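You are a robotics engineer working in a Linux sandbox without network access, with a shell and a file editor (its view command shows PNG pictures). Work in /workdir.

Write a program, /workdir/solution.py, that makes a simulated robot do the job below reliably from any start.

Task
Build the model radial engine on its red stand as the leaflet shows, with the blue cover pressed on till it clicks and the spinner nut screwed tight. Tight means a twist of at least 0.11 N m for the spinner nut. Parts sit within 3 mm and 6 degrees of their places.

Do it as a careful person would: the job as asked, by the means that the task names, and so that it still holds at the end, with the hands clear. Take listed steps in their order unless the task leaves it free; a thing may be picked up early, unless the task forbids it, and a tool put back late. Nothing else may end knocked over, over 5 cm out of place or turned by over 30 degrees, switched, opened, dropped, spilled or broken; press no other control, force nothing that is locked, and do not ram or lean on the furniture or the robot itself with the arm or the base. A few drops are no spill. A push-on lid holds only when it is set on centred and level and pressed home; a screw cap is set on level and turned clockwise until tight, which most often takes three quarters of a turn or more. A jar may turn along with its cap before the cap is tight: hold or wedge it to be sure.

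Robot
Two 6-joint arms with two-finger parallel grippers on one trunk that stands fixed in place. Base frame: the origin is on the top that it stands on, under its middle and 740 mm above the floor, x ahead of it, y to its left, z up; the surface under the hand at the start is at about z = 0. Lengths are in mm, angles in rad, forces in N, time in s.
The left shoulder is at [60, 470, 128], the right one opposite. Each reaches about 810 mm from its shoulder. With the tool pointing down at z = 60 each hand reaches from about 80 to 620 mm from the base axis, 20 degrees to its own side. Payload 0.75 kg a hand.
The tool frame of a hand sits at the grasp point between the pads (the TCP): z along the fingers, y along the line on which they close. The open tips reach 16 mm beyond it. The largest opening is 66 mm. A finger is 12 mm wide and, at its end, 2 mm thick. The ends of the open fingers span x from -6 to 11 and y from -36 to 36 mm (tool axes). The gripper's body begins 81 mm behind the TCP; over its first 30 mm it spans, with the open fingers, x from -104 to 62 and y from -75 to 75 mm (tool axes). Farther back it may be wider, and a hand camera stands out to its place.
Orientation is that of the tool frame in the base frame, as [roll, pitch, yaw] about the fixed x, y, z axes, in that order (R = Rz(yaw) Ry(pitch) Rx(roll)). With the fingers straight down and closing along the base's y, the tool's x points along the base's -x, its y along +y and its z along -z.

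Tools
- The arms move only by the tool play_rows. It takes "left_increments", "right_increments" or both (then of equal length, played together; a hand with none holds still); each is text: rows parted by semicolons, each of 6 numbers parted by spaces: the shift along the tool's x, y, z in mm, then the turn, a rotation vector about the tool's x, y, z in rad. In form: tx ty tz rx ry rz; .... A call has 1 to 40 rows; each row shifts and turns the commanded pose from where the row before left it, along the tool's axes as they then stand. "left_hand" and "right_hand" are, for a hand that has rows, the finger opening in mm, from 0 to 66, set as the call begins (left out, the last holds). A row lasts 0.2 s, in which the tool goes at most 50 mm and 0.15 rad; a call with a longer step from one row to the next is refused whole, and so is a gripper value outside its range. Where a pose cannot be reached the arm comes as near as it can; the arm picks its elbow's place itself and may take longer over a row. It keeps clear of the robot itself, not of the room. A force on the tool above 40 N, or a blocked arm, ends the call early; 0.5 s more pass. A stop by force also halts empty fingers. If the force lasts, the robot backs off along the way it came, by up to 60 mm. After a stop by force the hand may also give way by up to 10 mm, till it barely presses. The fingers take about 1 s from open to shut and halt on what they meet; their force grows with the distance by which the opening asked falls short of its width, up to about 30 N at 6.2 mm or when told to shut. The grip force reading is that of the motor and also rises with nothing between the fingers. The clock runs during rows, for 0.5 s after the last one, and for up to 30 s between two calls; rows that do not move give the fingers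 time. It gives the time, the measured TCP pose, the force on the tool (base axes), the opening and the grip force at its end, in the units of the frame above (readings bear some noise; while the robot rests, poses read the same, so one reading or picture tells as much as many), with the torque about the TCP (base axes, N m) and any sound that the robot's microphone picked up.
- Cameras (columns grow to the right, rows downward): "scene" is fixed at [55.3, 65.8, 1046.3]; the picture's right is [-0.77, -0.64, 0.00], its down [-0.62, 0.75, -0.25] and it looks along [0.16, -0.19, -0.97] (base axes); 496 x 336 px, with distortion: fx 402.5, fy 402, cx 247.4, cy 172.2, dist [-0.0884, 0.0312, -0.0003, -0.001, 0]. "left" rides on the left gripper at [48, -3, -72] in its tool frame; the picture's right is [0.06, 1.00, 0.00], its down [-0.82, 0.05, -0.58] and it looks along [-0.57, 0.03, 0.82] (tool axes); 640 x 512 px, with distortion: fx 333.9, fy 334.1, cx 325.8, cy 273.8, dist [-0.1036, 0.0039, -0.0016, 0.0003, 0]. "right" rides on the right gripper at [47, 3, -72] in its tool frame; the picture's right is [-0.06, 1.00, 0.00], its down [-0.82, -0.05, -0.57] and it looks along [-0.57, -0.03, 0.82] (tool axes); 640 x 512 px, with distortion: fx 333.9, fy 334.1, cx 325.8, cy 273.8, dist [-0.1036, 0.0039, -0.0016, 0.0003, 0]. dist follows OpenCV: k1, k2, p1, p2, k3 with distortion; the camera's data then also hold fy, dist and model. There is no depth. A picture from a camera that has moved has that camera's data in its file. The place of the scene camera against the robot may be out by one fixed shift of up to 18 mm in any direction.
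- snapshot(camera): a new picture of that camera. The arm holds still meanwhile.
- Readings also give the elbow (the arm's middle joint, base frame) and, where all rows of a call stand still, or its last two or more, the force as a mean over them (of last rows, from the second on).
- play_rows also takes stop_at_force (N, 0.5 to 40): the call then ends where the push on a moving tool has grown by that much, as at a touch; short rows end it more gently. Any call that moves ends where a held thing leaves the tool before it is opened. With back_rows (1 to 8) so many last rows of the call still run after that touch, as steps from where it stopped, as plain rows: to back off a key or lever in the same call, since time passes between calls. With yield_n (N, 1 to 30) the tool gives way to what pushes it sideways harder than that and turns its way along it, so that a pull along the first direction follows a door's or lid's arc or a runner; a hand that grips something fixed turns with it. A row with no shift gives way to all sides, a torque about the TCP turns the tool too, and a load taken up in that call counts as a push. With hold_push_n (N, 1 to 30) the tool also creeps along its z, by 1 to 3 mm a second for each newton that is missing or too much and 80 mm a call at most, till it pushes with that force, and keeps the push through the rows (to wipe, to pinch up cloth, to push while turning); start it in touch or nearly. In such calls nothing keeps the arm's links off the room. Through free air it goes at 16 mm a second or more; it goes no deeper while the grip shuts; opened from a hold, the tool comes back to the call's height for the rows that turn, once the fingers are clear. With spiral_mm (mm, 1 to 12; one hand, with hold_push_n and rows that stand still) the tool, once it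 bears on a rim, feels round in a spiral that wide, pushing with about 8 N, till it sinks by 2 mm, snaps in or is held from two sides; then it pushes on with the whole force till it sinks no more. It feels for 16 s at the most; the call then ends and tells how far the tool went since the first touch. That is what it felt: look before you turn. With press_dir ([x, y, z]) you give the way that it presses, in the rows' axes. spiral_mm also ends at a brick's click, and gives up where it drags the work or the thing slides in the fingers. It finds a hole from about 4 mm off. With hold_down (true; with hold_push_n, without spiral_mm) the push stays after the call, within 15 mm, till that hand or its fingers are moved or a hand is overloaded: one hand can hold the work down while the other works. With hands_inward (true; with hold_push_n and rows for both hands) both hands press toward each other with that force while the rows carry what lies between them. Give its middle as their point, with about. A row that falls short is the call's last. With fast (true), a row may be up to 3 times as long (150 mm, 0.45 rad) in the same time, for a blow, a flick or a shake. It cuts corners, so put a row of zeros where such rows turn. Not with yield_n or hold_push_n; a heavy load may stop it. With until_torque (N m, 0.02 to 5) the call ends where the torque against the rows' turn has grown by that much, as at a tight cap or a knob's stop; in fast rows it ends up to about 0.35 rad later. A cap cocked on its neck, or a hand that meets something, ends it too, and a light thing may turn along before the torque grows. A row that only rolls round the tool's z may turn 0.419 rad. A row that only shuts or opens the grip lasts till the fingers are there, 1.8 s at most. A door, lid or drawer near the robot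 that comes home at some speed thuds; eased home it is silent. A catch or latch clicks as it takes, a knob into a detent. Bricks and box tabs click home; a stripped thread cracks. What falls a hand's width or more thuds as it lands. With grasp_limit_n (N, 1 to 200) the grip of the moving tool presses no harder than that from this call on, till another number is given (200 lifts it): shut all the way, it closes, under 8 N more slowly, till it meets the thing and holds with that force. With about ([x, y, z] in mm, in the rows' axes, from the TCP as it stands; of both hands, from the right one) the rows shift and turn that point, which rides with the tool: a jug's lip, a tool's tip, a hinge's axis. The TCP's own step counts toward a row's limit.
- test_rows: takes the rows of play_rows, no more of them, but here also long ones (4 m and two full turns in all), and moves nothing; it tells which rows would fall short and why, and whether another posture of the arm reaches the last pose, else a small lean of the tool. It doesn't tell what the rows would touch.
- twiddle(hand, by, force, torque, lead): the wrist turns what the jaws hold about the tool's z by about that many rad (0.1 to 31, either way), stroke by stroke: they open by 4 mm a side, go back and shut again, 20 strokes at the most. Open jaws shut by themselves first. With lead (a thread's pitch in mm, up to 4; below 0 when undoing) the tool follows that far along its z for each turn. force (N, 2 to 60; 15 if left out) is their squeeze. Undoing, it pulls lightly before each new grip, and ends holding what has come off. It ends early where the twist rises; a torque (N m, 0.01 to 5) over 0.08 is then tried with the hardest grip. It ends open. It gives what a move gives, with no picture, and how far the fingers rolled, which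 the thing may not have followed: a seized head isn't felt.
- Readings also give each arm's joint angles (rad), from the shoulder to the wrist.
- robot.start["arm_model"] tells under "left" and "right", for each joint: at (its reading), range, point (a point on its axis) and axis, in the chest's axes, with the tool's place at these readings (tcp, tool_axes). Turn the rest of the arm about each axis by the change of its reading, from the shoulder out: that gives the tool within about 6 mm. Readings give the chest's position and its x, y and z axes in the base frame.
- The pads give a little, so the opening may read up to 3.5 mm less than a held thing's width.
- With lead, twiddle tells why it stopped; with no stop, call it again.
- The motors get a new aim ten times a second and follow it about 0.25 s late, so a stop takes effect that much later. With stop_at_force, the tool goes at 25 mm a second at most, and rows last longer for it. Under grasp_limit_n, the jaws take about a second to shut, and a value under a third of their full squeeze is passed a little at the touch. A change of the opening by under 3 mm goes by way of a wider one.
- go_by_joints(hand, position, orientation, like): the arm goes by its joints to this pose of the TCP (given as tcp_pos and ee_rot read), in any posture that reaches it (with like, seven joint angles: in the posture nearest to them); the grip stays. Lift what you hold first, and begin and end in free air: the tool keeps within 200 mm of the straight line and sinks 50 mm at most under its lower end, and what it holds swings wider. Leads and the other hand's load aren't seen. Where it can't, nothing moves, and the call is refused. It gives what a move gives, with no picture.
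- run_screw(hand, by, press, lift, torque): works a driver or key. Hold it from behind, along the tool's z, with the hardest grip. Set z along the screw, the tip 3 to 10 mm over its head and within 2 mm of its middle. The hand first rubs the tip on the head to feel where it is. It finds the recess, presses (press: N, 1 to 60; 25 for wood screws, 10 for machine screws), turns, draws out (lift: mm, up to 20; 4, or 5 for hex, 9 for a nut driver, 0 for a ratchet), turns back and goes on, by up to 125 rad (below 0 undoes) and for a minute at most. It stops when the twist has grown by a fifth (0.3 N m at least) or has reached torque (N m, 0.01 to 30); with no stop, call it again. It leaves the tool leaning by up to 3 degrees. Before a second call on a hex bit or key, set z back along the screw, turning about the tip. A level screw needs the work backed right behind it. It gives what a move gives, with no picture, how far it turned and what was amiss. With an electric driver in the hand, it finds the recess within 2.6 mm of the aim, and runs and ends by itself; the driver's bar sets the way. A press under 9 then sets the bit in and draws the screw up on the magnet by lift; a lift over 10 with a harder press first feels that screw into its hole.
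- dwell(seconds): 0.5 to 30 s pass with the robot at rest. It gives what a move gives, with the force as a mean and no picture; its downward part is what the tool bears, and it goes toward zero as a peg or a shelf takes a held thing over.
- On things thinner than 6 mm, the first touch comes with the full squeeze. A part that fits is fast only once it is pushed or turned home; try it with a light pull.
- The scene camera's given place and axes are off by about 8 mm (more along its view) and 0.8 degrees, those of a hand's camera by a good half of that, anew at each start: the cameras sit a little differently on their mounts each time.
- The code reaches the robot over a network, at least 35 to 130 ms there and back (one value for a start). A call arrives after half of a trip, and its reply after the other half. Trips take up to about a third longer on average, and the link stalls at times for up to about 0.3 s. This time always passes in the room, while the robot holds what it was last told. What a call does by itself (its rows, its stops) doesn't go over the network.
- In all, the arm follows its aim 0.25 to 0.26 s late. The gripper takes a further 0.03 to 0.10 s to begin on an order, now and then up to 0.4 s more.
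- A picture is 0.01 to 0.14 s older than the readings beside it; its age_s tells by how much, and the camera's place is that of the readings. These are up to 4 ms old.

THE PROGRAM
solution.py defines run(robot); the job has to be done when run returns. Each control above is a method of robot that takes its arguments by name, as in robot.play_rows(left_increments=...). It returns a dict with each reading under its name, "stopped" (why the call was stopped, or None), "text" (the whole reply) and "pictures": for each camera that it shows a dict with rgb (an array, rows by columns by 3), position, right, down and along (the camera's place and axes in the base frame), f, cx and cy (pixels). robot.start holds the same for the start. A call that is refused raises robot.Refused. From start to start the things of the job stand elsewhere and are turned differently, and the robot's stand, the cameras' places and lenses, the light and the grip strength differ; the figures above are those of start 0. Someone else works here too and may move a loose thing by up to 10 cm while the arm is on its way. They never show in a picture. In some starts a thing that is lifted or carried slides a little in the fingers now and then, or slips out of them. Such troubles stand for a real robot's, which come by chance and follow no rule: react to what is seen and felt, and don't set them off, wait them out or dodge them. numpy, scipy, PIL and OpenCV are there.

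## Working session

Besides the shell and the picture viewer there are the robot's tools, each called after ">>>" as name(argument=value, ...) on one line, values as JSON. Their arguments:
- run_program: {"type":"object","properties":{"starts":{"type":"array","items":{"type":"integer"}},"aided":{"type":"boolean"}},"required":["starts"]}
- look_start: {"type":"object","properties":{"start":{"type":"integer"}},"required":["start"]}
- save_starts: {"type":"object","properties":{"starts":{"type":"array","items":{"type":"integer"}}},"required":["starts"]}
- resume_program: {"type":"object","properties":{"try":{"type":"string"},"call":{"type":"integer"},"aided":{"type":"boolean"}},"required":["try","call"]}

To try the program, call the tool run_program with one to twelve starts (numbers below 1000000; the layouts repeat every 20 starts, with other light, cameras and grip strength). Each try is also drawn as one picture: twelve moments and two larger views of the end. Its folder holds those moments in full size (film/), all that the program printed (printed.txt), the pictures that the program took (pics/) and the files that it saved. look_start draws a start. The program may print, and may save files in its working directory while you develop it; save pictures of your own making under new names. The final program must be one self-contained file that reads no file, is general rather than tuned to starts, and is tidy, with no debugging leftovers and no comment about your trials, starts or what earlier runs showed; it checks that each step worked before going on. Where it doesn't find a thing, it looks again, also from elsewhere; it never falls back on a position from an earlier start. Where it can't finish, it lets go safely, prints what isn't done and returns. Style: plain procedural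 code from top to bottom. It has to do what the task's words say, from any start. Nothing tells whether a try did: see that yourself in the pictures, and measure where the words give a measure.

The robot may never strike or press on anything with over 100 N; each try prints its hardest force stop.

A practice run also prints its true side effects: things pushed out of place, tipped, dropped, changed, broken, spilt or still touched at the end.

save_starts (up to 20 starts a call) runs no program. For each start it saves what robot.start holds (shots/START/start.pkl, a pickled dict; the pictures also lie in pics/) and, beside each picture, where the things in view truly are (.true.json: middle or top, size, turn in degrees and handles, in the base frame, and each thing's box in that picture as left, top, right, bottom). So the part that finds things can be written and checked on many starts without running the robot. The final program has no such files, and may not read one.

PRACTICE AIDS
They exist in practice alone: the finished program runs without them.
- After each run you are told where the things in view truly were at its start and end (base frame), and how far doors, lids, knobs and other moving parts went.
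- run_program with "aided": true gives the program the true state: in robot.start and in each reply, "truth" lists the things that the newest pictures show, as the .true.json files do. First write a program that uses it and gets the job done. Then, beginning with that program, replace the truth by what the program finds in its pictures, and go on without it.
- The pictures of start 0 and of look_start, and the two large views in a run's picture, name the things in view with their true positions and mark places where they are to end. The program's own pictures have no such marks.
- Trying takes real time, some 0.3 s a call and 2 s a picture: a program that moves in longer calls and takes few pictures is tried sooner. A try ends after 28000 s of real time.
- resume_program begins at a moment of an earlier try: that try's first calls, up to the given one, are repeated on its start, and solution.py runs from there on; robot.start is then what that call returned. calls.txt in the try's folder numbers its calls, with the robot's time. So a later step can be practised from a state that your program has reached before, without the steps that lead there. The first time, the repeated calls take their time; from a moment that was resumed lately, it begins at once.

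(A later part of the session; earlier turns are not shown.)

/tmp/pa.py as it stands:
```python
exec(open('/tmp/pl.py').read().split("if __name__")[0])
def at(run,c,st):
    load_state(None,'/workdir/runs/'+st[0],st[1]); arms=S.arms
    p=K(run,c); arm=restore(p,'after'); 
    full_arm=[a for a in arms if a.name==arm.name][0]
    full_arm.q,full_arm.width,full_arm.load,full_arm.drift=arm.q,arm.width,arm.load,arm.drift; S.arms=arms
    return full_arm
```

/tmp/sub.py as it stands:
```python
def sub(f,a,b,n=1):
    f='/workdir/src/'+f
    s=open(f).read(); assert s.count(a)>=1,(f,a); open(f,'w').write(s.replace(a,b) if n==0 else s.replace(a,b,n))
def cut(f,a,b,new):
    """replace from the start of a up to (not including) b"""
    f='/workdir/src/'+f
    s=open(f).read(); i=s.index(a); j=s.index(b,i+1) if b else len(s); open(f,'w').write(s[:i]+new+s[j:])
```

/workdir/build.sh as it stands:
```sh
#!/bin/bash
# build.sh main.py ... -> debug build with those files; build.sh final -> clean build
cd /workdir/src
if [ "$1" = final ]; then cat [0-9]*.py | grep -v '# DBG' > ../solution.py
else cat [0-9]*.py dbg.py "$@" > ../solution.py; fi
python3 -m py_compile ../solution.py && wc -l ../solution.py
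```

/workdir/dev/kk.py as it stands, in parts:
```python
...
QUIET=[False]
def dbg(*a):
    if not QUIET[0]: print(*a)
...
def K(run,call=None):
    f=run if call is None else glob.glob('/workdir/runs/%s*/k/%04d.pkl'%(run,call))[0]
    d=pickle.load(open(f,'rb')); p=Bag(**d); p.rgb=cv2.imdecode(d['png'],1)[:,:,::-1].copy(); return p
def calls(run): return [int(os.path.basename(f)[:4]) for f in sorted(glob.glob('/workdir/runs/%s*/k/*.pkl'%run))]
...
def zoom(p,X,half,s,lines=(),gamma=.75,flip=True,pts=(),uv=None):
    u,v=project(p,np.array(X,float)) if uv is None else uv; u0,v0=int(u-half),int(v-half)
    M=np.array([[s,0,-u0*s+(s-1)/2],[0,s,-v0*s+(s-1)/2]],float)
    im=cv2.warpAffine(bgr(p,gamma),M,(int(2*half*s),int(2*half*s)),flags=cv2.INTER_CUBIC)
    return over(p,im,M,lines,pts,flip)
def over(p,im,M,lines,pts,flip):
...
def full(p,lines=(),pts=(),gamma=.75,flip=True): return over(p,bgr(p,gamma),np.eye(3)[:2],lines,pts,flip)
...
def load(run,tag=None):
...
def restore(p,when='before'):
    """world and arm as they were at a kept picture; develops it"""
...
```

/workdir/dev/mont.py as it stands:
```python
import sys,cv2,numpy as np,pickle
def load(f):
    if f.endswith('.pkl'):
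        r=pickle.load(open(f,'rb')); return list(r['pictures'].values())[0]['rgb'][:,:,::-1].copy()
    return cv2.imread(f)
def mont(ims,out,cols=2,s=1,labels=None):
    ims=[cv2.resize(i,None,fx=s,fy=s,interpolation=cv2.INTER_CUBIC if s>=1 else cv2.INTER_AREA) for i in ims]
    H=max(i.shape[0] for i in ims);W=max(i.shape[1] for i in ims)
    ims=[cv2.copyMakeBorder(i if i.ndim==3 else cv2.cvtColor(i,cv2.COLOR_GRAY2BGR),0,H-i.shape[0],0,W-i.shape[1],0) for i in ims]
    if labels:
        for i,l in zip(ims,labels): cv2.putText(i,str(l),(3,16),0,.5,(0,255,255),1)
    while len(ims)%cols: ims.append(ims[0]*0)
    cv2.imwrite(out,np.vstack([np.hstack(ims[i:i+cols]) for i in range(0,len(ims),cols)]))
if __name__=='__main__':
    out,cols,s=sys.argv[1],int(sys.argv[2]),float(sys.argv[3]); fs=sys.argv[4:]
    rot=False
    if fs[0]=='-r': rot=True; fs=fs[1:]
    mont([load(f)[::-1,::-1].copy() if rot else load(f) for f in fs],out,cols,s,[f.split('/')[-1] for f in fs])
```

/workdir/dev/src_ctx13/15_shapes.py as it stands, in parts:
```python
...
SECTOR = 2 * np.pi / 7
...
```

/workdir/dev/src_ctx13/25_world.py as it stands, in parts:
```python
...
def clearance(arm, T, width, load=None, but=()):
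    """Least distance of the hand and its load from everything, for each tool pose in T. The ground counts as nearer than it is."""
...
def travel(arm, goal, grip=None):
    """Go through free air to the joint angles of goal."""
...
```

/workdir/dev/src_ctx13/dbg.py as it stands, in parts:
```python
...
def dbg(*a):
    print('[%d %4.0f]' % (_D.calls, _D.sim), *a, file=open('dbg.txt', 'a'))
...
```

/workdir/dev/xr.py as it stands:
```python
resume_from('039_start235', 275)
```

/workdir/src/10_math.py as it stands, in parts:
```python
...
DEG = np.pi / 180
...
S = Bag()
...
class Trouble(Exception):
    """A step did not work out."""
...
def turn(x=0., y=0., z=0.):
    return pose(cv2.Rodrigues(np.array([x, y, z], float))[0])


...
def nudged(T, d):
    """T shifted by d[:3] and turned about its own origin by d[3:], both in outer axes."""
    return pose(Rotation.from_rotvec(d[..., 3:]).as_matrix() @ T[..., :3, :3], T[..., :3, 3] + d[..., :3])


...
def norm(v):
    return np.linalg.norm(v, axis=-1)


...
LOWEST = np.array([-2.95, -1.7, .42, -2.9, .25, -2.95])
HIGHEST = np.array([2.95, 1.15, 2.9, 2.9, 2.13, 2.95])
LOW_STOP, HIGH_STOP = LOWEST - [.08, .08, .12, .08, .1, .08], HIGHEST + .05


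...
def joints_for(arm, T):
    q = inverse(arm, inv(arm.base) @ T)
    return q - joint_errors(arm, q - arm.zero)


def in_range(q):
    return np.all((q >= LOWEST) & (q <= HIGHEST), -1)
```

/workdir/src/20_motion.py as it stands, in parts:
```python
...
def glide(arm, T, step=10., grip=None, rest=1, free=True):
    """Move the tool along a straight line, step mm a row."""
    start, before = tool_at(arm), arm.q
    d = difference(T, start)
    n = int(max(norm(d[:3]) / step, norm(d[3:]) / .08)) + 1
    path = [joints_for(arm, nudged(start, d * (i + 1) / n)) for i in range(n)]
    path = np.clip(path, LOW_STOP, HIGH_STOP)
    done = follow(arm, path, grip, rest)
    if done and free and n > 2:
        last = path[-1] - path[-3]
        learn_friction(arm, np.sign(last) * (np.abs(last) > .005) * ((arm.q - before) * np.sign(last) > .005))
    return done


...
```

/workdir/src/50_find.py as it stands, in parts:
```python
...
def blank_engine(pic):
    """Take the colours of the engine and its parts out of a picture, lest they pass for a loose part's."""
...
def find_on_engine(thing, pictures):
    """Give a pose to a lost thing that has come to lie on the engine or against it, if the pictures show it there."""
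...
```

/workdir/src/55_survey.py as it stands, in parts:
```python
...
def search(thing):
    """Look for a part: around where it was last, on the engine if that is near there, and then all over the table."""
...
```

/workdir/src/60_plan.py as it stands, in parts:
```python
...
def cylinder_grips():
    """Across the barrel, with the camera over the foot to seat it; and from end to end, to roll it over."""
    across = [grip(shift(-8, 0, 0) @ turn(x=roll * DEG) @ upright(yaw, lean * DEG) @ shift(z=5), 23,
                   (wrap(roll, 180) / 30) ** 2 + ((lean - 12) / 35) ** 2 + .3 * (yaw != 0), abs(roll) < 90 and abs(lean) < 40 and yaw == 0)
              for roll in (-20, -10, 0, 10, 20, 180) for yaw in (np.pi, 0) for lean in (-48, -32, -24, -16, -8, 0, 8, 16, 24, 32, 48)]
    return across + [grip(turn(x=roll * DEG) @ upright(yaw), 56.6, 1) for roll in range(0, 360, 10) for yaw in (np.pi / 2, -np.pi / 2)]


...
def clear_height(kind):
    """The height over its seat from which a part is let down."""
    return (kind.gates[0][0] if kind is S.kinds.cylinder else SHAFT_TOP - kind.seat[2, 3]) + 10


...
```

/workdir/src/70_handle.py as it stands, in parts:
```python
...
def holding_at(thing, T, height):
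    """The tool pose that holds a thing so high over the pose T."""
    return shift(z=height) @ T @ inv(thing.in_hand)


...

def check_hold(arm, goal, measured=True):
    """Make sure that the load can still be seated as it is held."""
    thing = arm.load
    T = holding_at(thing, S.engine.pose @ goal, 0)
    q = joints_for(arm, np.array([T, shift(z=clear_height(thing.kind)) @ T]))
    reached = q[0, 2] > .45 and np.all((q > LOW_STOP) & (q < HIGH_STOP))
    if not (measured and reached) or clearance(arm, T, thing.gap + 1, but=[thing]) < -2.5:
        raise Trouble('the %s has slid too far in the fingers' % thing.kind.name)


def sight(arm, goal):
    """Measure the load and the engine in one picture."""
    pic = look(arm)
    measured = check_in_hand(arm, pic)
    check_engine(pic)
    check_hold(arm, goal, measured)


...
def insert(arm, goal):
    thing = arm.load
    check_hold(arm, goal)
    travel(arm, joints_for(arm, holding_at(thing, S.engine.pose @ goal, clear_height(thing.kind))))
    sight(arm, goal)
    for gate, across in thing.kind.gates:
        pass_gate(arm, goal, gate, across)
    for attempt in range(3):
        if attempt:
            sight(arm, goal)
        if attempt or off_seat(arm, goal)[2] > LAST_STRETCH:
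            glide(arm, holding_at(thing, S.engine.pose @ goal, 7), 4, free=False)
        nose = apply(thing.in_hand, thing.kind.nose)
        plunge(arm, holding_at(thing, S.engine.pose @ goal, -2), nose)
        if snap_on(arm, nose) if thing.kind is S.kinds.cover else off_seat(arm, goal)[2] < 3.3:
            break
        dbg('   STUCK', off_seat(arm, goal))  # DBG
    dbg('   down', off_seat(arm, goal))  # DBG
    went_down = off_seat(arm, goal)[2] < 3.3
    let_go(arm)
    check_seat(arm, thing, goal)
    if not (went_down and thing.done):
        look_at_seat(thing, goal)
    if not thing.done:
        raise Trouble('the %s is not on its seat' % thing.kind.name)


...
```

```bash
cd /workdir; cat > /tmp/e.py <<'E'
exec(open('/tmp/sub.py').read())
cut('70_handle.py','def check_hold','def sight','''def check_hold(arm, goal, measured=True):
    """Make sure that the load can still be seated as it is held."""
    thing = arm.load
    T = holding_at(thing, S.engine.pose @ goal, 0)
    q = joints_for(arm, T)
    reached = q[2] > .45 and norm(short_of_stops(q) - q) < .1
    if not (measured and reached) or clearance(arm, T, thing.gap + 1, but=[thing]) < -2.5:
        raise Trouble('the %s has slid too far in the fingers' % thing.kind.name)


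''')
sub('70_handle.py','travel(arm, joints_for(arm, holding_at(thing, S.engine.pose @ goal, clear_height(thing.kind))))','travel(arm, short_of_stops(joints_for(arm, holding_at(thing, S.engine.pose @ goal, clear_height(thing.kind)))))')
sub('10_math.py','''LOW_STOP, HIGH_STOP = LOWEST - [.08, .08, .12, .08, .1, .08], HIGHEST + .05
''','')
sub('10_math.py','''def in_range(q):
    return np.all((q >= LOWEST) & (q <= HIGHEST), -1)''','''def in_range(q):
    return np.all((q >= LOWEST) & (q <= HIGHEST), -1)


def short_of_stops(q):
    return np.clip(q, LOWEST - [.08, .08, .12, .08, .1, .08], HIGHEST + .05)''')
sub('20_motion.py','''    path = [joints_for(arm, nudged(start, d * (i + 1) / n)) for i in range(n)]
    path = np.clip(path, LOW_STOP, HIGH_STOP)
''','''    path = short_of_stops([joints_for(arm, nudged(start, d * (i + 1) / n)) for i in range(n)])
''')
E
python3 /tmp/e.py; cat replan.py; cat > /tmp/g.py <<'E'
exec(open('/tmp/pa.py').read())
arm=at('040_start235',590,('039_start235',275))
try: check_hold(arm, turn(z=2*SECTOR)@arm.load.kind.seat); print('ok')
except Trouble as e: print(e)
E
./py /tmp/g.py
```

```text
the finned cylinder has slid too far in the fingerscat: replan.py: No such file or directory
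```

```bash
cd /workdir; cat py; ls dev/*.py | tr '\n' ' '; cat dev/replan.py
```

```text
#!/bin/bash
cd /workdir/dev; PYTHONPATH=/workdir/dev:$PYTHONPATH OMP_NUM_THREADS=1 OPENBLAS_NUM_THREADS=1 exec python3 "$@"
dev/base0.py dev/cal4.py dev/data.py dev/dims.py dev/final_v1.py dev/fitkin.py dev/geo.py dev/h.py dev/kin.py dev/kk.py dev/mont.py dev/recal.py dev/replan.py dev/resid.py dev/synth.py dev/testfind.py dev/testplan.py dev/truthfit.py dev/x1.py dev/x2.py dev/x3.py dev/x4.py dev/x5.py dev/xc.py dev/xdrop.py dev/xf.py dev/xf1.py dev/xn.py dev/xr.py dev/zoom.py """offline: planner on the saved first states of real starts. usage: replan.py part of"""
exec(open('/workdir/dev/synth.py').read().split("if __name__=='__main__':\n    for seed")[0])
exec(open('/workdir/src/dbg.py').read().split("_call = call")[0].split("def load_state")[1].join(["_D=Bag();_pk=pickle\ndef load_state",""]))
def layout(d,C=None):
    load_state(None,d,min(int(f[-8:-4]) for f in glob.glob(d+'/st/0*')))
    for t in S.things[1:]:
        if t.pose is None: print('not found at first:',t.kind.name); t.pose=shift(-100,0,30); t.pose=rested(t.kind,t.pose)
    return S.arms[0].stand
if __name__=='__main__':
    ds={}
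    for d in sorted(glob.glob('/workdir/runs/03[0-25]_*')):
        if glob.glob(d+'/st/004*'): ds[int(d.split('start')[1])%20]=d
    for n in map(int,sys.argv[1:]):
        t0=time.time(); C,parks,notes=play_out(ds[n]); print(n,ds[n][-12:],'parks',parks,'was',sum(' park ' in l for l in open(ds[n]+'/dbg.txt')),'t%.0f'%(time.time()-t0),' | '.join(notes),flush=True)
```

```bash
cd /workdir; (./py replan.py 0 1 2 3 4 5 6 7 8 9 > /tmp/r1.txt 2>&1 &  ./py replan.py 10 11 12 13 14 15 16 17 18 19 > /tmp/r2.txt 2>&1; wait); cat /tmp/r1.txt /tmp/r2.txt | cut -c1-220; ./build.sh ../dev/xr.py
```

```text
Traceback (most recent call last):
  File "/workdir/dev/replan.py", line 14, in <module>
    t0=time.time(); C,parks,notes=play_out(ds[n]); print(n,ds[n][-12:],'parks',parks,'was',sum(' park ' in l for l in open(ds[n]+'/dbg.txt')),'t%.0f'%(time.time()-t0),' | '.join(notes),flush=True)
                                  ~~~~~~~~^^^^^^^
  File "<string>", line 42, in play_out
NameError: name 'STEPS' is not defined
Traceback (most recent call last):
  File "/workdir/dev/replan.py", line 14, in <module>
    t0=time.time(); C,parks,notes=play_out(ds[n]); print(n,ds[n][-12:],'parks',parks,'was',sum(' park ' in l for l in open(ds[n]+'/dbg.txt')),'t%.0f'%(time.time()-t0),' | '.join(notes),flush=True)
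                                  ~~~~~~~~^^^^^^^
  File "<string>", line 42, in play_out
NameError: name 'STEPS' is not defined
2424 ../solution.py
```

```bash
cd /workdir; sed -i "s/^def dbg(\*a):/STEPS = ([('exhaust', 0)] + [('cylinder', slot) for slot in (0, 1, 6, 2, 5, 3, 4)] + [(name, 0) for name in ('cover', 'ignition', 'housing', 'propeller', 'spacer', 'nut')])\ndef dbg(*a):/" dev/kk.py; (timeout 500 ./py replan.py 0 1 2 3 4 5 6 7 8 9 > /tmp/r1.txt 2>&1 &  timeout 500 ./py replan.py 10 11 12 13 14 15 16 17 18 19 > /tmp/r2.txt 2>&1; wait); cat /tmp/r1.txt /tmp/r2.txt | cut -c1-220
```

```text
0 035_start220 parks 3 was 3 t42 
1 035_start221 parks 0 was 0 t38 
2 032_start162 parks 0 was 0 t39 
3 032_start163 parks 1 was 1 t42 
4 032_start164 parks 2 was 3 t44 
5 030_start145 parks 2 was 1 t42 
6 030_start146 parks 0 was 0 t38 
7 030_start147 parks 1 was 3 t37 
8 030_start148 parks 0 was 0 t36 
9 030_start149 parks 0 was 0 t40 
10 030_start150 parks 0 was 0 t41 
11 030_start151 parks 2 was 2 t42 
12 035_start212 parks 1 was 4 t38 
13 035_start213 parks 0 was 8 t39 
14 035_start214 parks 1 was 4 t41 
not found at first: wooden propeller
15 035_start215 parks 3 was 5 t46 
16 035_start216 parks 3 was 3 t44 
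17 035_start217 parks 2 was 5 t38 
18 035_start218 parks 2 was 5 t41 
19 035_start219 parks 0 was 1 t42 drag
```

```bash
cd /workdir; printf "def build(): mount_ring_and_cylinders()\nresume_from('039_start235', 275)\n" > dev/xr.py; ./build.sh ../dev/xr.py
```

```text
2425 ../solution.py
```

>>> resume_program(try="039_start235", call=275)

```text
start 235: the program ran to its end; ended at 1541 s after 641 calls; force stops 0; side effects: none; picture: runs/041_start235/film.png
truly, at the start (base frame, mm): exhaust ring middle [401.0, -146.0, 23.0], turned -90.0 degrees; finned cylinder middle [238.0, 346.0, 18.0], turned 61.0 degrees; finned cylinder middle [487.0, 352.0, 14.0], turned -156.0 degrees; finned cylinder middle [171.0, 79.0, 14.0], turned -64.0 degrees; finned cylinder middle [358.0, 368.0, 14.0], turned -161.0 degrees; finned cylinder middle [330.0, 155.0, 25.0], turned 156.0 degrees; finned cylinder middle [171.0, 165.0, 14.0], turned -109.0 degrees; finned cylinder middle [193.0, 347.0, 20.0], turned 112.0 degrees; ignition ring middle [289.0, -182.0, 23.0], turned -90.0 degrees; gear housing middle [186.0, -247.0, 9.0], turned -4.0 degrees; wooden propeller middle [231.0, 98.0, 24.0], turned -90.0 degrees; hub spacer middle [223.0, -78.0, 22.0], turned -90.0 degrees; blue cover middle [293.0, -86.0, 28.0], turned -90.0 degrees; spinner nut middle [223.0, -134.0, 30.0], turned -90.0 degrees; crankcase middle [373.0, 50.0, 73.0], turned -90.0 degrees; engine project board middle [335.0, 50.0, 13.0], turned -90.0 degrees
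truly, at the end (base frame, mm): exhaust ring middle [391.0, 51.0, 39.0], turned 58.0 degrees; finned cylinder middle [238.0, 347.0, 18.0], turned 60.0 degrees; finned cylinder middle [362.0, 102.0, 66.0], turned 103.0 degrees; finned cylinder middle [437.0, -63.0, 23.0], turned 108.0 degrees; finned cylinder middle [413.0, 83.0, 60.0], turned 48.0 degrees; finned cylinder middle [407.0, 8.0, 59.0], turned -51.0 degrees; finned cylinder middle [295.0, 140.0, 25.0], turned 0.0 degrees; finned cylinder middle [362.0, -3.0, 64.0], turned -103.0 degrees; ignition ring middle [289.0, -183.0, 23.0], turned -90.0 degrees; gear housing middle [186.0, -247.0, 9.0], turned -4.0 degrees; wooden propeller middle [232.0, 97.0, 24.0], turned -90.0 degrees; hub spacer middle [224.0, -79.0, 22.0], turned -90.0 degrees; blue cover middle [294.0, -87.0, 28.0], turned -90.0 degrees; spinner nut middle [223.0, -135.0, 30.0], turned -90.0 degrees; red tape gun middle [369.0, -506.0, 29.0], turned 10.0 degrees; address label middle [360.0, -690.0, 75.0], turned -90.0 degrees
Trying again: the finned cylinder is not where it was
Trying again: the finned cylinder is not on its seat
Trying again: the exhaust ring is off its brackets
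Trying again: the finned cylinder is not where it was
Trying again: the finned cylinder has slid too far in the fingers
Trying again: the finned cylinder is not on its seat
Trying again: the exhaust ring is off its brackets
Trying again: the finned cylinder slipped out of the fingers
Trying again: the finned cylinder is nowhere to be seen
Trying again: the finned cylinder is nowhere to be seen
Not done: the finned cylinder is nowhere to be seen. Parts not on the engine: exhaust ring, finned cylinder, finned cylinder, finned cylinder, finned cylinder, finned cylinder, blue cover, ignition ring, gear housing, wooden propeller, hub spacer, spinner nut.
```

```bash
cd /workdir; grep "TROUBLE\|CLEAR\|MOVE\|STATE\|ring \|reply\|SLID\|place" runs/041_start235/dbg.txt | cut -c1-150
```

```text
[275    0] STATE exhaust cpu 2
[275    0] STATE cylinder 5 cpu 2
[275    0] MOVE left finned cylinder (-201.8 115.5 12.0 | -0.0 0.0 -109.3) seat 1.3 grip (-4.9 -1.9 10.8 | 10.0 -0.0 -0.0)
[278  466]    place finned cylinder (-197.1 115.9 12.0 | -0.3 0.1 -109.4) moved (4.7 0.4 0.0 | -0.3 0.1 -0.0) 0.02 0.04 
[278  466] TROUBLE the finned cylinder is not where it was 
[287  478] MOVE left finned cylinder (-233.5 202.1 12.0 | 0.0 0.0 -108.4) seat 0.4 grip (-4.9 0.0 11.0 | 0.0 -0.0 0.0)
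[290  486]    place finned cylinder (-233.6 202.2 12.2 | -0.1 -0.3 -108.5) moved (-0.1 0.1 0.2 | -0.1 -0.3 -0.1) 0.66 0.86 
[301  504]    in hand SLID (0.5 0.0 -1.0 | -0.9 1.7 0.9) 0.55 0.82 [0.45 0.49] w 22.3 
[322  529]    ring False 0.26 0.47 (-3.5 14.5 -1.6 | -4.1 3.5 -0.1)
[325  535] TROUBLE the finned cylinder is not on its seat 
[325  535] STATE cylinder 3 cpu 12
[325  535] STATE cylinder 4 cpu 12
[329  545]    place finned cylinder (33.6 -40.3 55.3 | 0.9 -1.0 -54.2) moved (-0.5 1.1 -1.6 | -1.8 -2.7 -2.6) 0.12 0.14 
[329  545] TROUBLE the finned cylinder is not where it was 
[346  578]    place finned cylinder (-10.8 -52.3 65.2 | 4.9 1.3 -102.8) moved (0.7 -0.3 0.2 | -1.2 -1.7 0.6) 0.63 0.91 
[365  608]    place finned cylinder (-229.6 -0.0 11.9 | 0.1 0.2 -0.9) moved (-0.3 0.2 -0.1 | 0.1 0.2 -0.8) 0.70 0.85 
[369  619]    place finned cylinder (-11.5 52.0 58.2 | -3.3 0.1 102.6) moved (-0.2 -0.3 0.3 | -1.1 1.1 -0.1) 0.63 0.93 
[387  649]    place finned cylinder (-79.3 88.8 22.7 | -0.1 -2.0 -0.3) moved (0.2 -0.1 -0.3 | -0.1 -2.0 -0.3) 0.67 0.90 
[390  654]    place finned cylinder (33.7 41.8 57.7 | -2.5 1.9 51.5) moved (0.1 -0.1 1.2 | -0.0 -0.4 -0.1) 0.65 0.94 
[410  683]    place finned cylinder (41.5 119.1 22.4 | -0.1 -3.6 -0.0) moved (1.1 -0.1 -0.6 | -0.1 -3.6 0.0) 0.65 0.94 
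[413  686]    place finned cylinder (53.5 0.1 60.1 | 1.7 4.1 -0.1) moved (0.1 0.1 1.2 | 1.8 0.7 -0.2) 0.64 0.92 
[432  718]    place finned cylinder (-230.4 -91.2 12.0 | 0.2 -0.3 0.9) moved (0.0 -0.1 0.0 | 0.2 -0.3 0.9) 0.63 0.74 
[435  721]    ON exhaust ring (-3.3 15.8 -0.0 | -10.8 -1.5 2.9) 0.65 0.81 [0.16 0.58] 
[435  721] STATE exhaust cpu 31
[435  721] MOVE left exhaust ring (-2.8 15.8 32.9 | -10.8 -1.5 2.9) seat 0.1 grip (3.1 -58.2 14.8 | 10.0 -0.0 -0.0)
[438  730]    place exhaust ring (-2.9 15.3 33.2 | -10.5 -1.6 -86.2) moved (-0.2 0.0 0.2 | 0.3 0.1 1.0) 0.62 0.85 
[448  746]    in hand SLID (-2.0 -1.0 6.0 | 3.1 -1.4 1.1) 0.71 0.89 [0.25 0.67] w 8.2 
[466  772]    ON exhaust ring (0.3 0.3 -1.0 | 0.1 0.1 -2.1) 0.69 0.77 [0.61] 
[466  772] STATE cylinder 0 cpu 36
[466  772] MOVE left finned cylinder (-229.6 -0.0 12.0 | 0.0 0.0 -0.9) seat 0.3 grip (-4.9 0.0 11.0 | 0.0 -0.0 0.0)
[469  783]    place finned cylinder (-229.5 -0.2 11.8 | -0.3 -0.4 -0.9) moved (0.1 -0.2 -0.2 | -0.3 -0.4 -0.0) 0.63 0.72 
[495  820]    ring True 0.46 0.46 (0.1 -0.1 0.1 | -0.4 1.0 0.1)
[495  820] STATE cylinder 1 cpu 42
[495  820] MOVE left finned cylinder (-79.3 88.8 23.0 | 0.0 0.0 -0.3) seat 0.1 grip (-3.4 0.0 10.5 | 0.0 8.0 0.0)
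[498  826]    place finned cylinder (-79.1 88.9 22.8 | -0.4 -3.0 -0.3) moved (0.3 0.0 -0.2 | -0.4 -3.0 -0.0) 0.65 0.90 
[509  843]    in hand SLID (0.1 0.3 -0.1 | -6.1 2.5 -1.6) 0.55 0.92 [0.42 0.53] w 22.1 
[527  864]    ring True 0.41 0.41 (-0.8 0.9 1.6 | 0.1 0.0 0.0)
[527  864] STATE cylinder 6 cpu 47
[527  864] MOVE right finned cylinder (-230.4 -91.2 12.0 | -0.0 0.0 0.9) seat 0.6 grip (-3.4 -1.8 10.3 | 9.9 8.1 1.4)
[531  875]    place finned cylinder (-230.1 -91.2 11.0 | -0.3 -0.4 0.6) moved (0.2 0.0 -1.0 | -0.3 -0.4 -0.2) 0.55 0.78 
[564  916]    ring True 0.44 0.44 (0.2 0.8 -1.5 | 0.7 -0.0 -0.1)
[564  916] STATE cylinder 2 cpu 51
[564  916] MOVE left finned cylinder (41.4 119.1 23.0 | 0.0 0.0 -0.0) seat 0.2 grip (-4.9 0.0 11.0 | 0.0 -0.0 0.0)
[568  926]    place finned cylinder (40.4 119.2 23.4 | -0.1 0.6 -0.0) moved (-0.9 0.0 0.4 | -0.1 0.6 -0.0) 0.65 0.87 
[601  969]    ring True 0.42 0.42 (0.3 -0.1 0.1 | -0.0 1.7 0.2)
[601  969] STATE cylinder 5 cpu 55
[601  969] MOVE left finned cylinder (-180.2 296.8 18.1 | -16.1 -6.2 111.7) seat 2.5 grip (-8.1 0.0 11.4 | 0.0 -16.0 0.0)
[604  974]    place finned cylinder (-180.2 297.5 18.5 | -16.1 -6.1 112.5) moved (-0.0 0.7 0.3 | -0.0 0.3 0.7) 0.64 0.78 
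[612  986]    in hand SLID (2.5 0.2 7.7 | -0.6 24.7 0.3) 0.59 0.82 [0.15 0.54] w 21.9 
[628 1012]    in hand SLID (-0.2 -0.1 1.7 | -0.7 0.7 0.5) 0.61 0.55 [0.38 0.45] w 22.1 
[632 1017]    in hand SLID (-1.0 0.7 1.9 | -1.8 4.2 0.4) 0.68 0.52 [0.39 0.49] w 22.1 
[632 1017] TROUBLE the finned cylinder has slid too far in the fingers 
[637 1036]    in hand SLID (3.1 -0.6 -1.2 | 0.8 8.8 0.4) 0.63 0.84 [0.35 0.58] w 22.1 
[644 1046]    place finned cylinder (-80.6 89.4 23.0 | 0.0 0.2 90.0) moved (-0.0 -0.6 0.0 | 0.0 0.2 -0.0) 0.65 0.71 
[645 1048] MOVE left finned cylinder (-80.6 89.4 23.0 | 0.0 0.0 90.0) seat 0.4 grip (-4.9 0.0 11.0 | 0.0 -0.0 0.0)
[648 1053]    place finned cylinder (-80.6 90.7 23.3 | -0.0 -0.4 90.0) moved (0.0 1.3 0.3 | -0.0 -0.4 0.0) 0.67 0.89 
[681 1102]    ring False 0.20 0.43 (15.7 -0.0 -0.5 | 1.2 9.8 0.1)
[684 1109] TROUBLE the finned cylinder is not on its seat 
[684 1109] STATE cylinder 3 cpu 71
[684 1109] STATE cylinder 4 cpu 71
[687 1116]    place finned cylinder (52.8 0.1 58.6 | 0.2 4.4 0.0) moved (-0.9 -0.0 0.9 | 0.1 1.3 -0.0) 0.62 0.91 
[708 1147]    place finned cylinder (-79.5 90.3 23.4 | -1.1 1.2 -0.5) moved (-0.2 -0.1 0.4 | -1.1 1.2 -0.3) 0.62 0.75 
[711 1152]    place finned cylinder (33.7 41.5 58.1 | -3.4 2.3 51.5) moved (0.1 -0.2 0.7 | -1.1 0.2 0.1) 0.64 0.94 
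[721 1170]    reply play_rows stopped in row 9 (left hand): the held thing left the tool; the commanded pose is now the measured one {'stopped in row 
[721 1170] TROUBLE the finned cylinder slipped out of the fingers 
[788 1292] TROUBLE the finned cylinder is nowhere to be seen 
[850 1413] TROUBLE the finned cylinder is nowhere to be seen 
[914 1534] TROUBLE the finned cylinder is nowhere to be seen 
```

```bash
cd /workdir; sed -n '/^\[601 /,/^\[790 /p' runs/041_start235/dbg.txt | cut -c1-170 | grep -v "spot\|WIDE" | head -90; cat > /tmp/g.py <<'E'
exec(open('/workdir/dev/kk.py').read())
run='041_start235'
cs=[c for c in calls(run) if 604<=c<=745]
print(cs)
cs=[c for c in cs if c in (604,612,616,628,632,637,681,684,711) or 612<c<637 or 660<c<681 or 721<c][:16]
mont([full(K(run,c)) for c in cs],'/workdir/v/a.png',4,.62,cs)
E
./py /tmp/g.py
```

```text
[601  969]    engine (0.3 0.0 -0.3 | -0.0 0.0 -0.1) 0.60 257 grid [-0.05 -0.04 -0.05  0.03  0.08  0.02]
[601  969]    ON finned cylinder (-0.4 -0.1 0.9 | -0.4 3.1 -0.0) 0.68 0.94 [0.66 0.67] 
[601  969]    ring True 0.42 0.42 (0.3 -0.1 0.1 | -0.0 1.7 0.2)
[601  969] STATE cylinder 5 cpu 55
[601  969] MOVE left finned cylinder (-180.2 296.8 18.1 | -16.1 -6.2 111.7) seat 2.5 grip (-8.1 0.0 11.4 | 0.0 -16.0 0.0)
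[604  974]    place finned cylinder (-180.2 297.5 18.5 | -16.1 -6.1 112.5) moved (-0.0 0.7 0.3 | -0.0 0.3 0.7) 0.64 0.78 
[607  979]    at grip [-0.44  0.16 -0.54]
[608  981]    shut 22.2 26.3
[612  986]    in hand SLID (2.5 0.2 7.7 | -0.6 24.7 0.3) 0.59 0.82 [0.15 0.54] w 21.9 
[616  998]    in hand  (0.2 0.1 -0.4 | -0.5 -0.1 0.3) 0.66 0.69 [0.55 0.56] w 21.9 
[616  998]    engine (0.6 -0.4 -0.3 | 0.0 -0.1 -0.3) 0.46 142 grid [-0.27  0.16 -0.36 -0.08  0.05  0.05]
[620 1002]    unsettled [-0.22 -0.2   1.04 -0.83 -0.03  0.02]
[621 1003]    lined up 1 [ 0.26 -0.18]
[621 1003]    over gate [-0.09 -0.37 21.35]
[622 1006]    by arm [-0.37 -0.26 19.66]
[623 1008]    by arm [ 0.66  1.05 12.37]
[625 1008]    in hand  (-0.6 0.4 2.1 | -0.8 1.1 -0.2) 0.53 0.53 [0.39 0.42] w 22.1 
[625 1008]    engine (0.9 0.4 0.4 | 0.0 -0.0 0.2) 0.43 163 grid [-0.14  0.2  -0.24 -0.01  0.05 -0.01]
[625 1008]    gate 18.5 [-0.4  -1.56 10.68]
[626 1011]    STUCK [-0.32 -1.54  8.38]
[628 1012]    in hand SLID (-0.2 -0.1 1.7 | -0.7 0.7 0.5) 0.61 0.55 [0.38 0.45] w 22.1 
[628 1012]    engine (0.9 0.5 0.4 | 0.0 0.1 -0.1) 0.45 161 grid [ 0.03 -0.02 -0.25 -0.04  0.15 -0.06]
[630 1016]    STUCK [-0.31 -1.6   7.7 ]
[632 1017]    in hand SLID (-1.0 0.7 1.9 | -1.8 4.2 0.4) 0.68 0.52 [0.39 0.49] w 22.1 
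[632 1017]    engine (0.9 0.5 0.4 | 0.1 0.1 0.1) 0.46 162 grid [-0.25 -0.02 -0.2  -0.01  0.1   0.04]
[632 1017] TROUBLE the finned cylinder has slid too far in the fingers 
[637 1036]    in hand SLID (3.1 -0.6 -1.2 | 0.8 8.8 0.4) 0.63 0.84 [0.35 0.58] w 22.1 
[644 1046]    place finned cylinder (-80.6 89.4 23.0 | 0.0 0.2 90.0) moved (-0.0 -0.6 0.0 | 0.0 0.2 -0.0) 0.65 0.71 
[645 1048] MOVE left finned cylinder (-80.6 89.4 23.0 | 0.0 0.0 90.0) seat 0.4 grip (-4.9 0.0 11.0 | 0.0 -0.0 0.0)
[648 1053]    place finned cylinder (-80.6 90.7 23.3 | -0.0 -0.4 90.0) moved (0.0 1.3 0.3 | -0.0 -0.4 0.0) 0.67 0.89 
[650 1057]    at grip [0.12 0.4  0.61]
[651 1059]    shut 22.3 25.6
[655 1064]    in hand  (0.1 0.0 -0.5 | -1.0 0.9 0.8) 0.57 0.84 [0.52 0.52] w 22.3 
[659 1076]    in hand  (-0.6 0.1 0.0 | -2.0 -0.7 0.7) 0.54 0.83 [0.5 0.5] w 22.3 
[659 1076]    engine (0.8 -0.2 0.2 | -0.0 0.0 -0.3) 0.51 166 grid [-0.54  0.18  0.28 -0.02  0.05  0.07]
[663 1080]    lined up 3 [-0.21  0.03]
[663 1080]    over gate [ 0.34 -0.12 20.88]
[664 1083]    by arm [ 0.19  0.17 16.46]
[665 1084]    by arm [-0.22 -0.03 15.36]
[667 1085]    in hand  (0.1 0.1 -0.5 | -1.7 0.7 0.6) 0.57 0.85 [0.52 0.52] w 22.2 
[667 1085]    engine (0.7 -0.0 0.1 | 0.1 0.1 0.0) 0.46 172 grid [-0.07  0.23  0.09 -0.08  0.13  0.1 ]
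[667 1085]    gate 18.5 [ 0.08  0.79 16.1 ]
[668 1088]    STUCK [ 0.52 -0.11  4.28]
[670 1089]    in hand  (0.6 -0.1 -1.0 | -1.5 1.3 0.2) 0.59 0.86 [0.54 0.56] w 22.2 
[670 1089]    engine (0.7 -0.3 0.3 | -0.1 0.0 -0.0) 0.48 118 grid [-0.55  0.49  0.19 -0.1   0.09  0.05]
[672 1092]    STUCK [0.   1.01 4.23]
[674 1094]    in hand  (0.5 -0.2 -1.0 | -1.3 1.9 -0.2) 0.63 0.85 [0.59 0.6 ] w 22.2 
[674 1094]    engine (0.7 -0.3 0.1 | 0.0 -0.0 0.1) 0.45 87 grid [-0.39  0.2   0.1  -0.02  0.12  0.04]
[676 1097]    STUCK [-0.06  0.91  4.63]
[676 1097]    down [-0.06  0.91  4.63]
[681 1102]    engine (0.7 -0.1 0.3 | 0.0 0.1 0.1) 0.56 199 grid [-0.38  0.22  0.47 -0.03  0.13  0.07]
[681 1102]    ON finned cylinder (-0.1 0.0 3.7 | 0.7 3.3 0.2) 0.66 0.91 [0.63 0.43 0.64] 
[681 1102]    ring False 0.20 0.43 (15.7 -0.0 -0.5 | 1.2 9.8 0.1)
[684 1109]    engine (0.8 0.0 0.5 | 0.1 0.1 0.0) 0.46 260 grid [ 0.08  0.18  0.29 -0.03  0.18  0.01]
[684 1109]    ON finned cylinder (-0.0 0.2 3.4 | 1.5 2.8 0.3) 0.65 0.90 [0.62 0.62] 
[684 1109] TROUBLE the finned cylinder is not on its seat 
[684 1109] STATE cylinder 3 cpu 71
[684 1109] STATE cylinder 4 cpu 71
[687 1116]    engine (0.6 -0.1 -0.1 | -0.0 -0.0 0.0) 0.54 223 grid [-0.84 -0.02 -0.22 -0.04 -0.11  0.06]
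[687 1116]    place finned cylinder (52.8 0.1 58.6 | 0.2 4.4 0.0) moved (-0.9 -0.0 0.9 | 0.1 1.3 -0.0) 0.62 0.91 
[692 1122]    unsettled [-1.64  0.79 -1.07  0.31  0.45 -0.04]
[692 1122]    at grip [-1.7  -0.78 -0.97]
[693 1124]    shut 22.3 26.1
[697 1128]    in hand  (-0.6 -0.0 0.4 | 1.4 -1.3 0.7) 0.52 0.90 [0.49 0.49] w 22.3 
[701 1137]    in hand  (-0.7 0.1 0.8 | 0.4 -1.5 0.7) 0.52 0.83 [0.47 0.47] w 22.2 
[708 1147]    place finned cylinder (-79.5 90.3 23.4 | -1.1 1.2 -0.5) moved (-0.2 -0.1 0.4 | -1.1 1.2 -0.3) 0.62 0.75 
[711 1152]    engine (0.7 -0.0 0.3 | -0.1 -0.1 0.2) 0.49 250 grid [-0.47  0.11  0.16  0.   -0.    0.05]
[711 1152]    place finned cylinder (33.7 41.5 58.1 | -3.4 2.3 51.5) moved (0.1 -0.2 0.7 | -1.1 0.2 0.1) 0.64 0.94 
[714 1157]    at grip [0.77 0.28 0.63]
[715 1159]    shut 22.2 26.3
[719 1164]    in hand  (-0.4 0.2 -0.2 | -0.9 -1.4 -0.4) 0.57 0.93 [0.55 0.55] w 22.2 
[721 1170]    reply play_rows stopped in row 9 (left hand): the held thing left the tool; the commanded pose is now the measured one {'stopped in row 9 (left hand)': 'the
[721 1170] TROUBLE the finned cylinder slipped out of the fingers 
[745 1213]    engine (0.1 -0.0 1.9 | -0.0 0.0 0.2) 0.59 516 grid [-0.7   0.44  0.47 -0.03  0.02  0.07]
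[748 1220]    engine (0.6 -0.5 -0.2 | 0.0 0.0 -0.4) 0.44 401 grid [ 0.16  0.22  0.11 -0.02  0.14  0.  ]
[751 1224]    engine (0.8 -0.6 -0.1 | -0.2 0.0 0.1) 0.46 444 grid [-0.79  0.41  0.06 -0.01  0.02 -0.04]
[751 1224]   on engine finned cylinder (4.2 -17.3 105.5 | -23.1 -89.2 -10.9) 0.29 0.72 
[788 1292] TROUBLE the finned cylinder is nowhere to be seen 
[806 1331]    engine (0.4 0.6 1.1 | 0.2 0.1 0.2) 0.52 494 grid [-0.33  0.26  0.14  0.    0.11  0.03]
[809 1334]    engine (0.6 0.4 0.1 | 0.1 0.0 0.3) 0.47 409 grid [-0.75  0.15  0.33 -0.09  0.04  0.13]
[812 1339]    engine (0.5 -0.8 -0.4 | -0.1 0.1 -0.3) 0.43 467 grid [-1.04 -0.11 -0.32  0.01 -0.12  0.03]
[812 1339]   on engine finned cylinder (-11.1 14.3 81.1 | -84.0 -56.8 45.4) 0.24 0.77 
[850 1413] TROUBLE the finned cylinder is nowhere to be seen 
[868 1449]    engine (0.4 0.6 1.2 | 0.2 0.1 0.3) 0.52 492 grid [-0.17  0.39  0.26 -0.02  0.07 -0.05]
[871 1453]    engine (0.7 0.3 -0.0 | 0.1 -0.0 0.3) 0.47 432 grid [-1.19  0.    0.07 -0.01 -0.01  0.03]
[874 1458]    engine (0.4 -0.6 -0.1 | -0.0 0.1 -0.2) 0.44 486 grid [-0.57  0.32 -0.15  0.01 -0.12 -0.01]
[874 1458]   on engine finned cylinder (2.8 -11.2 78.9 | -108.5 136.3 -15.4) 0.24 0.74 
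[914 1534] TROUBLE the finned cylinder is nowhere to be seen 
[914 1534] GIVEN UP the finned cylinder is nowhere to be seen
[916 1541] END cpu 115
[604, 612, 616, 625, 628, 632, 637, 644, 648, 655, 659, 667, 670, 674, 681, 684, 687, 697, 701, 708, 711, 719, 725, 728, 731, 735, 738, 741, 745]
```

View /workdir/v/a.png

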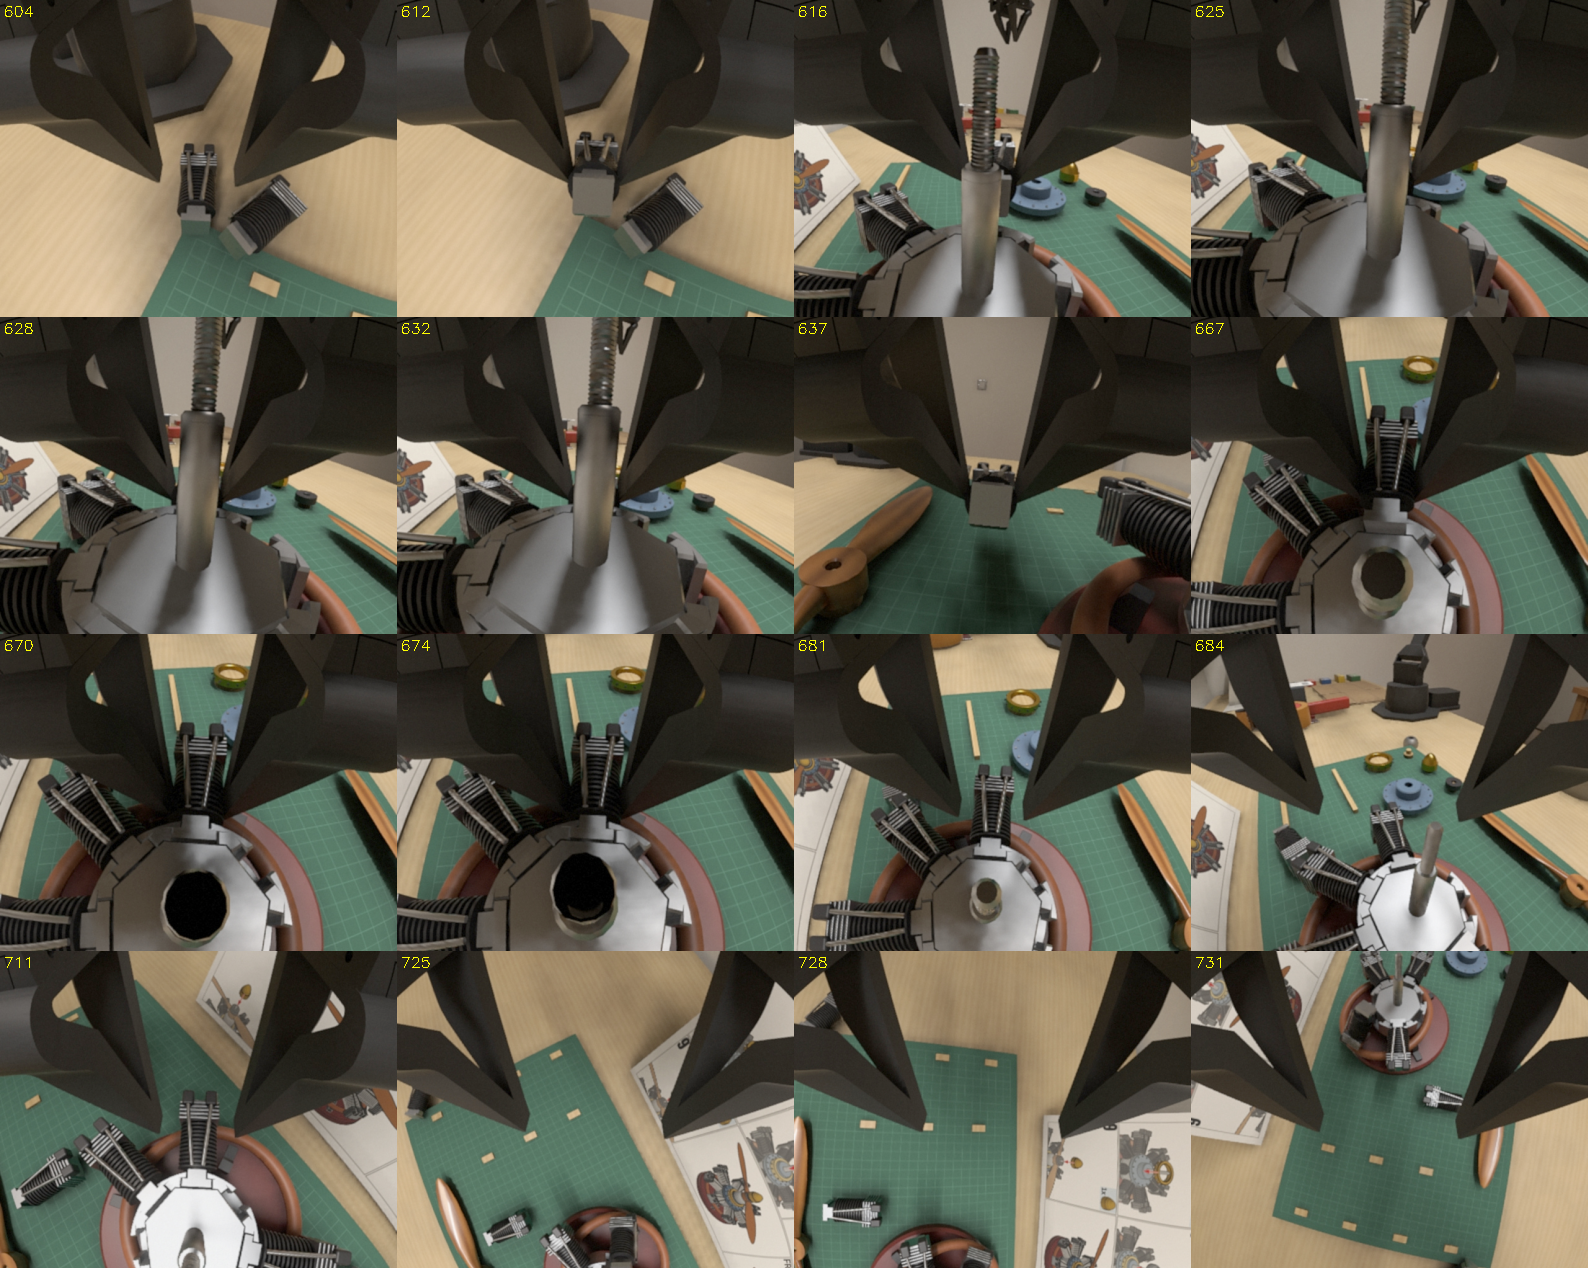

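```bash
cd /workdir; cat > /tmp/lean.py <<'E'
import re,glob,os,collections
C=collections.defaultdict(lambda:[0,0,0,[]])
for d in sorted(glob.glob('/workdir/runs/03[0-259]_*')+glob.glob('/workdir/runs/029_*')):
    f=d+'/dbg.txt'
    if not os.path.exists(f): continue
    key=None
    for l in open(f):
        if 'MOVE' in l:
            key=None
            if 'finned' in l and ' seat ' in l:
                r=[float(v) for v in l.split('grip')[1].split('|')[1].strip(' )\n').split()]
                key=(round(r[1]/8)*8,abs(round(r[0]/10)*10)); st=False; n=0
        elif key and 'in hand' in l:
            n+=1
            if n==2: C[key][0]+=1
            if n>2: C[key][3].append(float(re.search(r'\) (\d\.\d\d) ',l)[1]))
        elif key and 'STUCK' in l and not st: st=True; C[key][1]+=1
        elif key and 'TROUBLE' in l and n>=2: C[key][2]+=1; key=None
for k in sorted(C): print(k,C[k][:3],'%.2f'%min(C[k][3] or [9]))
E
python3 /tmp/lean.py; grep -h "in hand SLID" runs/0{29,30,31,32,35,39}_*/dbg.txt | python3 -c "
import sys,re
v=[[float(x) for x in re.search(r'\| ([^)]*)\)',l)[1].split()] for l in sys.stdin]
print(sorted(round(x[1]) for x in v if abs(x[1])>8))"
```

```text
(-24, 0) [4, 4, 0] 0.55
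(-16, 0) [10, 3, 1] 0.00
(-8, 0) [13, 0, 0] 0.50
(-8, 10) [36, 0, 0] 0.46
(0, 0) [37, 2, 1] 0.00
(0, 10) [64, 7, 6] 0.46
(0, 20) [3, 0, 0] 0.51
(8, 0) [195, 4, 4] 0.20
(8, 10) [49, 1, 0] 0.49
(16, 0) [19, 0, 0] 0.51
(16, 10) [10, 0, 0] 0.48
(24, 0) [6, 1, 0] 0.51
(24, 10) [10, 1, 0] 0.47
(32, 0) [2, 1, 0] 0.51
(32, 10) [4, 0, 0] 0.48
[-12, -8, 8, 9, 10, 10, 11, 12, 12, 16, 19, 20, 20, 25, 29, 37, 39, 44]
```

```bash
cd /workdir; cat > /tmp/e.py <<'E'
exec(open('/tmp/sub.py').read())
sub('60_plan.py','abs(roll) < 90 and abs(lean) < 40 and yaw == 0)','abs(roll) < 90 and -10 < lean < 40 and yaw == 0)')
sub('60_plan.py','"""Across the barrel, with the camera over the foot to seat it; and from end to end, to roll it over."""','"""Across the barrel, with the camera over the foot and not behind the shaft to seat it; and from end to end, to roll it over."""')
sub('70_handle.py','''    if not (measured and reached) or clearance''','''    behind_shaft = thing.kind is S.kinds.cylinder and thing.in_hand[2, 0] > np.sin(17 * DEG)
    if behind_shaft or not (measured and reached) or clearance''')
E
python3 /tmp/e.py; (timeout 550 ./py replan.py 0 1 2 3 4 5 6 7 8 9 10 11 12 13 > /tmp/r1.txt 2>&1 &) ; cat > /tmp/g.py <<'E'
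exec(open('/workdir/dev/kk.py').read())
run='041_start235'; ims=[]
for cs in ((745,748,751),(806,809,812)):
    P=[K(run,c) for c in cs]
    for p in P: restore(p,'after')
    for t in S.things:
        if t.pose is None and t.last is not None: th=t
    th.pose=None
    for p in P: blank_engine(p)
    for k in range(2):
        th.pose=None; find_on_engine(th,P)
    ims+=[zoom(p,[30,25,60],130,1.7) for p in P]
mont(ims,'/workdir/v/a.png',3,1,list(range(6)))
E
./py /tmp/g.py
```

```text
  on engine finned cylinder (38.6 31.1 54.2 | 51.3 -84.8 60.3) 0.31 0.73 
  on engine finned cylinder (36.0 30.8 49.4 | 38.4 -89.3 38.8) 0.32 0.70 
  on engine finned cylinder (32.3 29.6 48.1 | -81.6 -28.7 -112.1) 0.33 0.61 
  on engine finned cylinder (36.4 28.4 57.8 | -38.7 -91.0 -59.7) 0.30 0.68 
```

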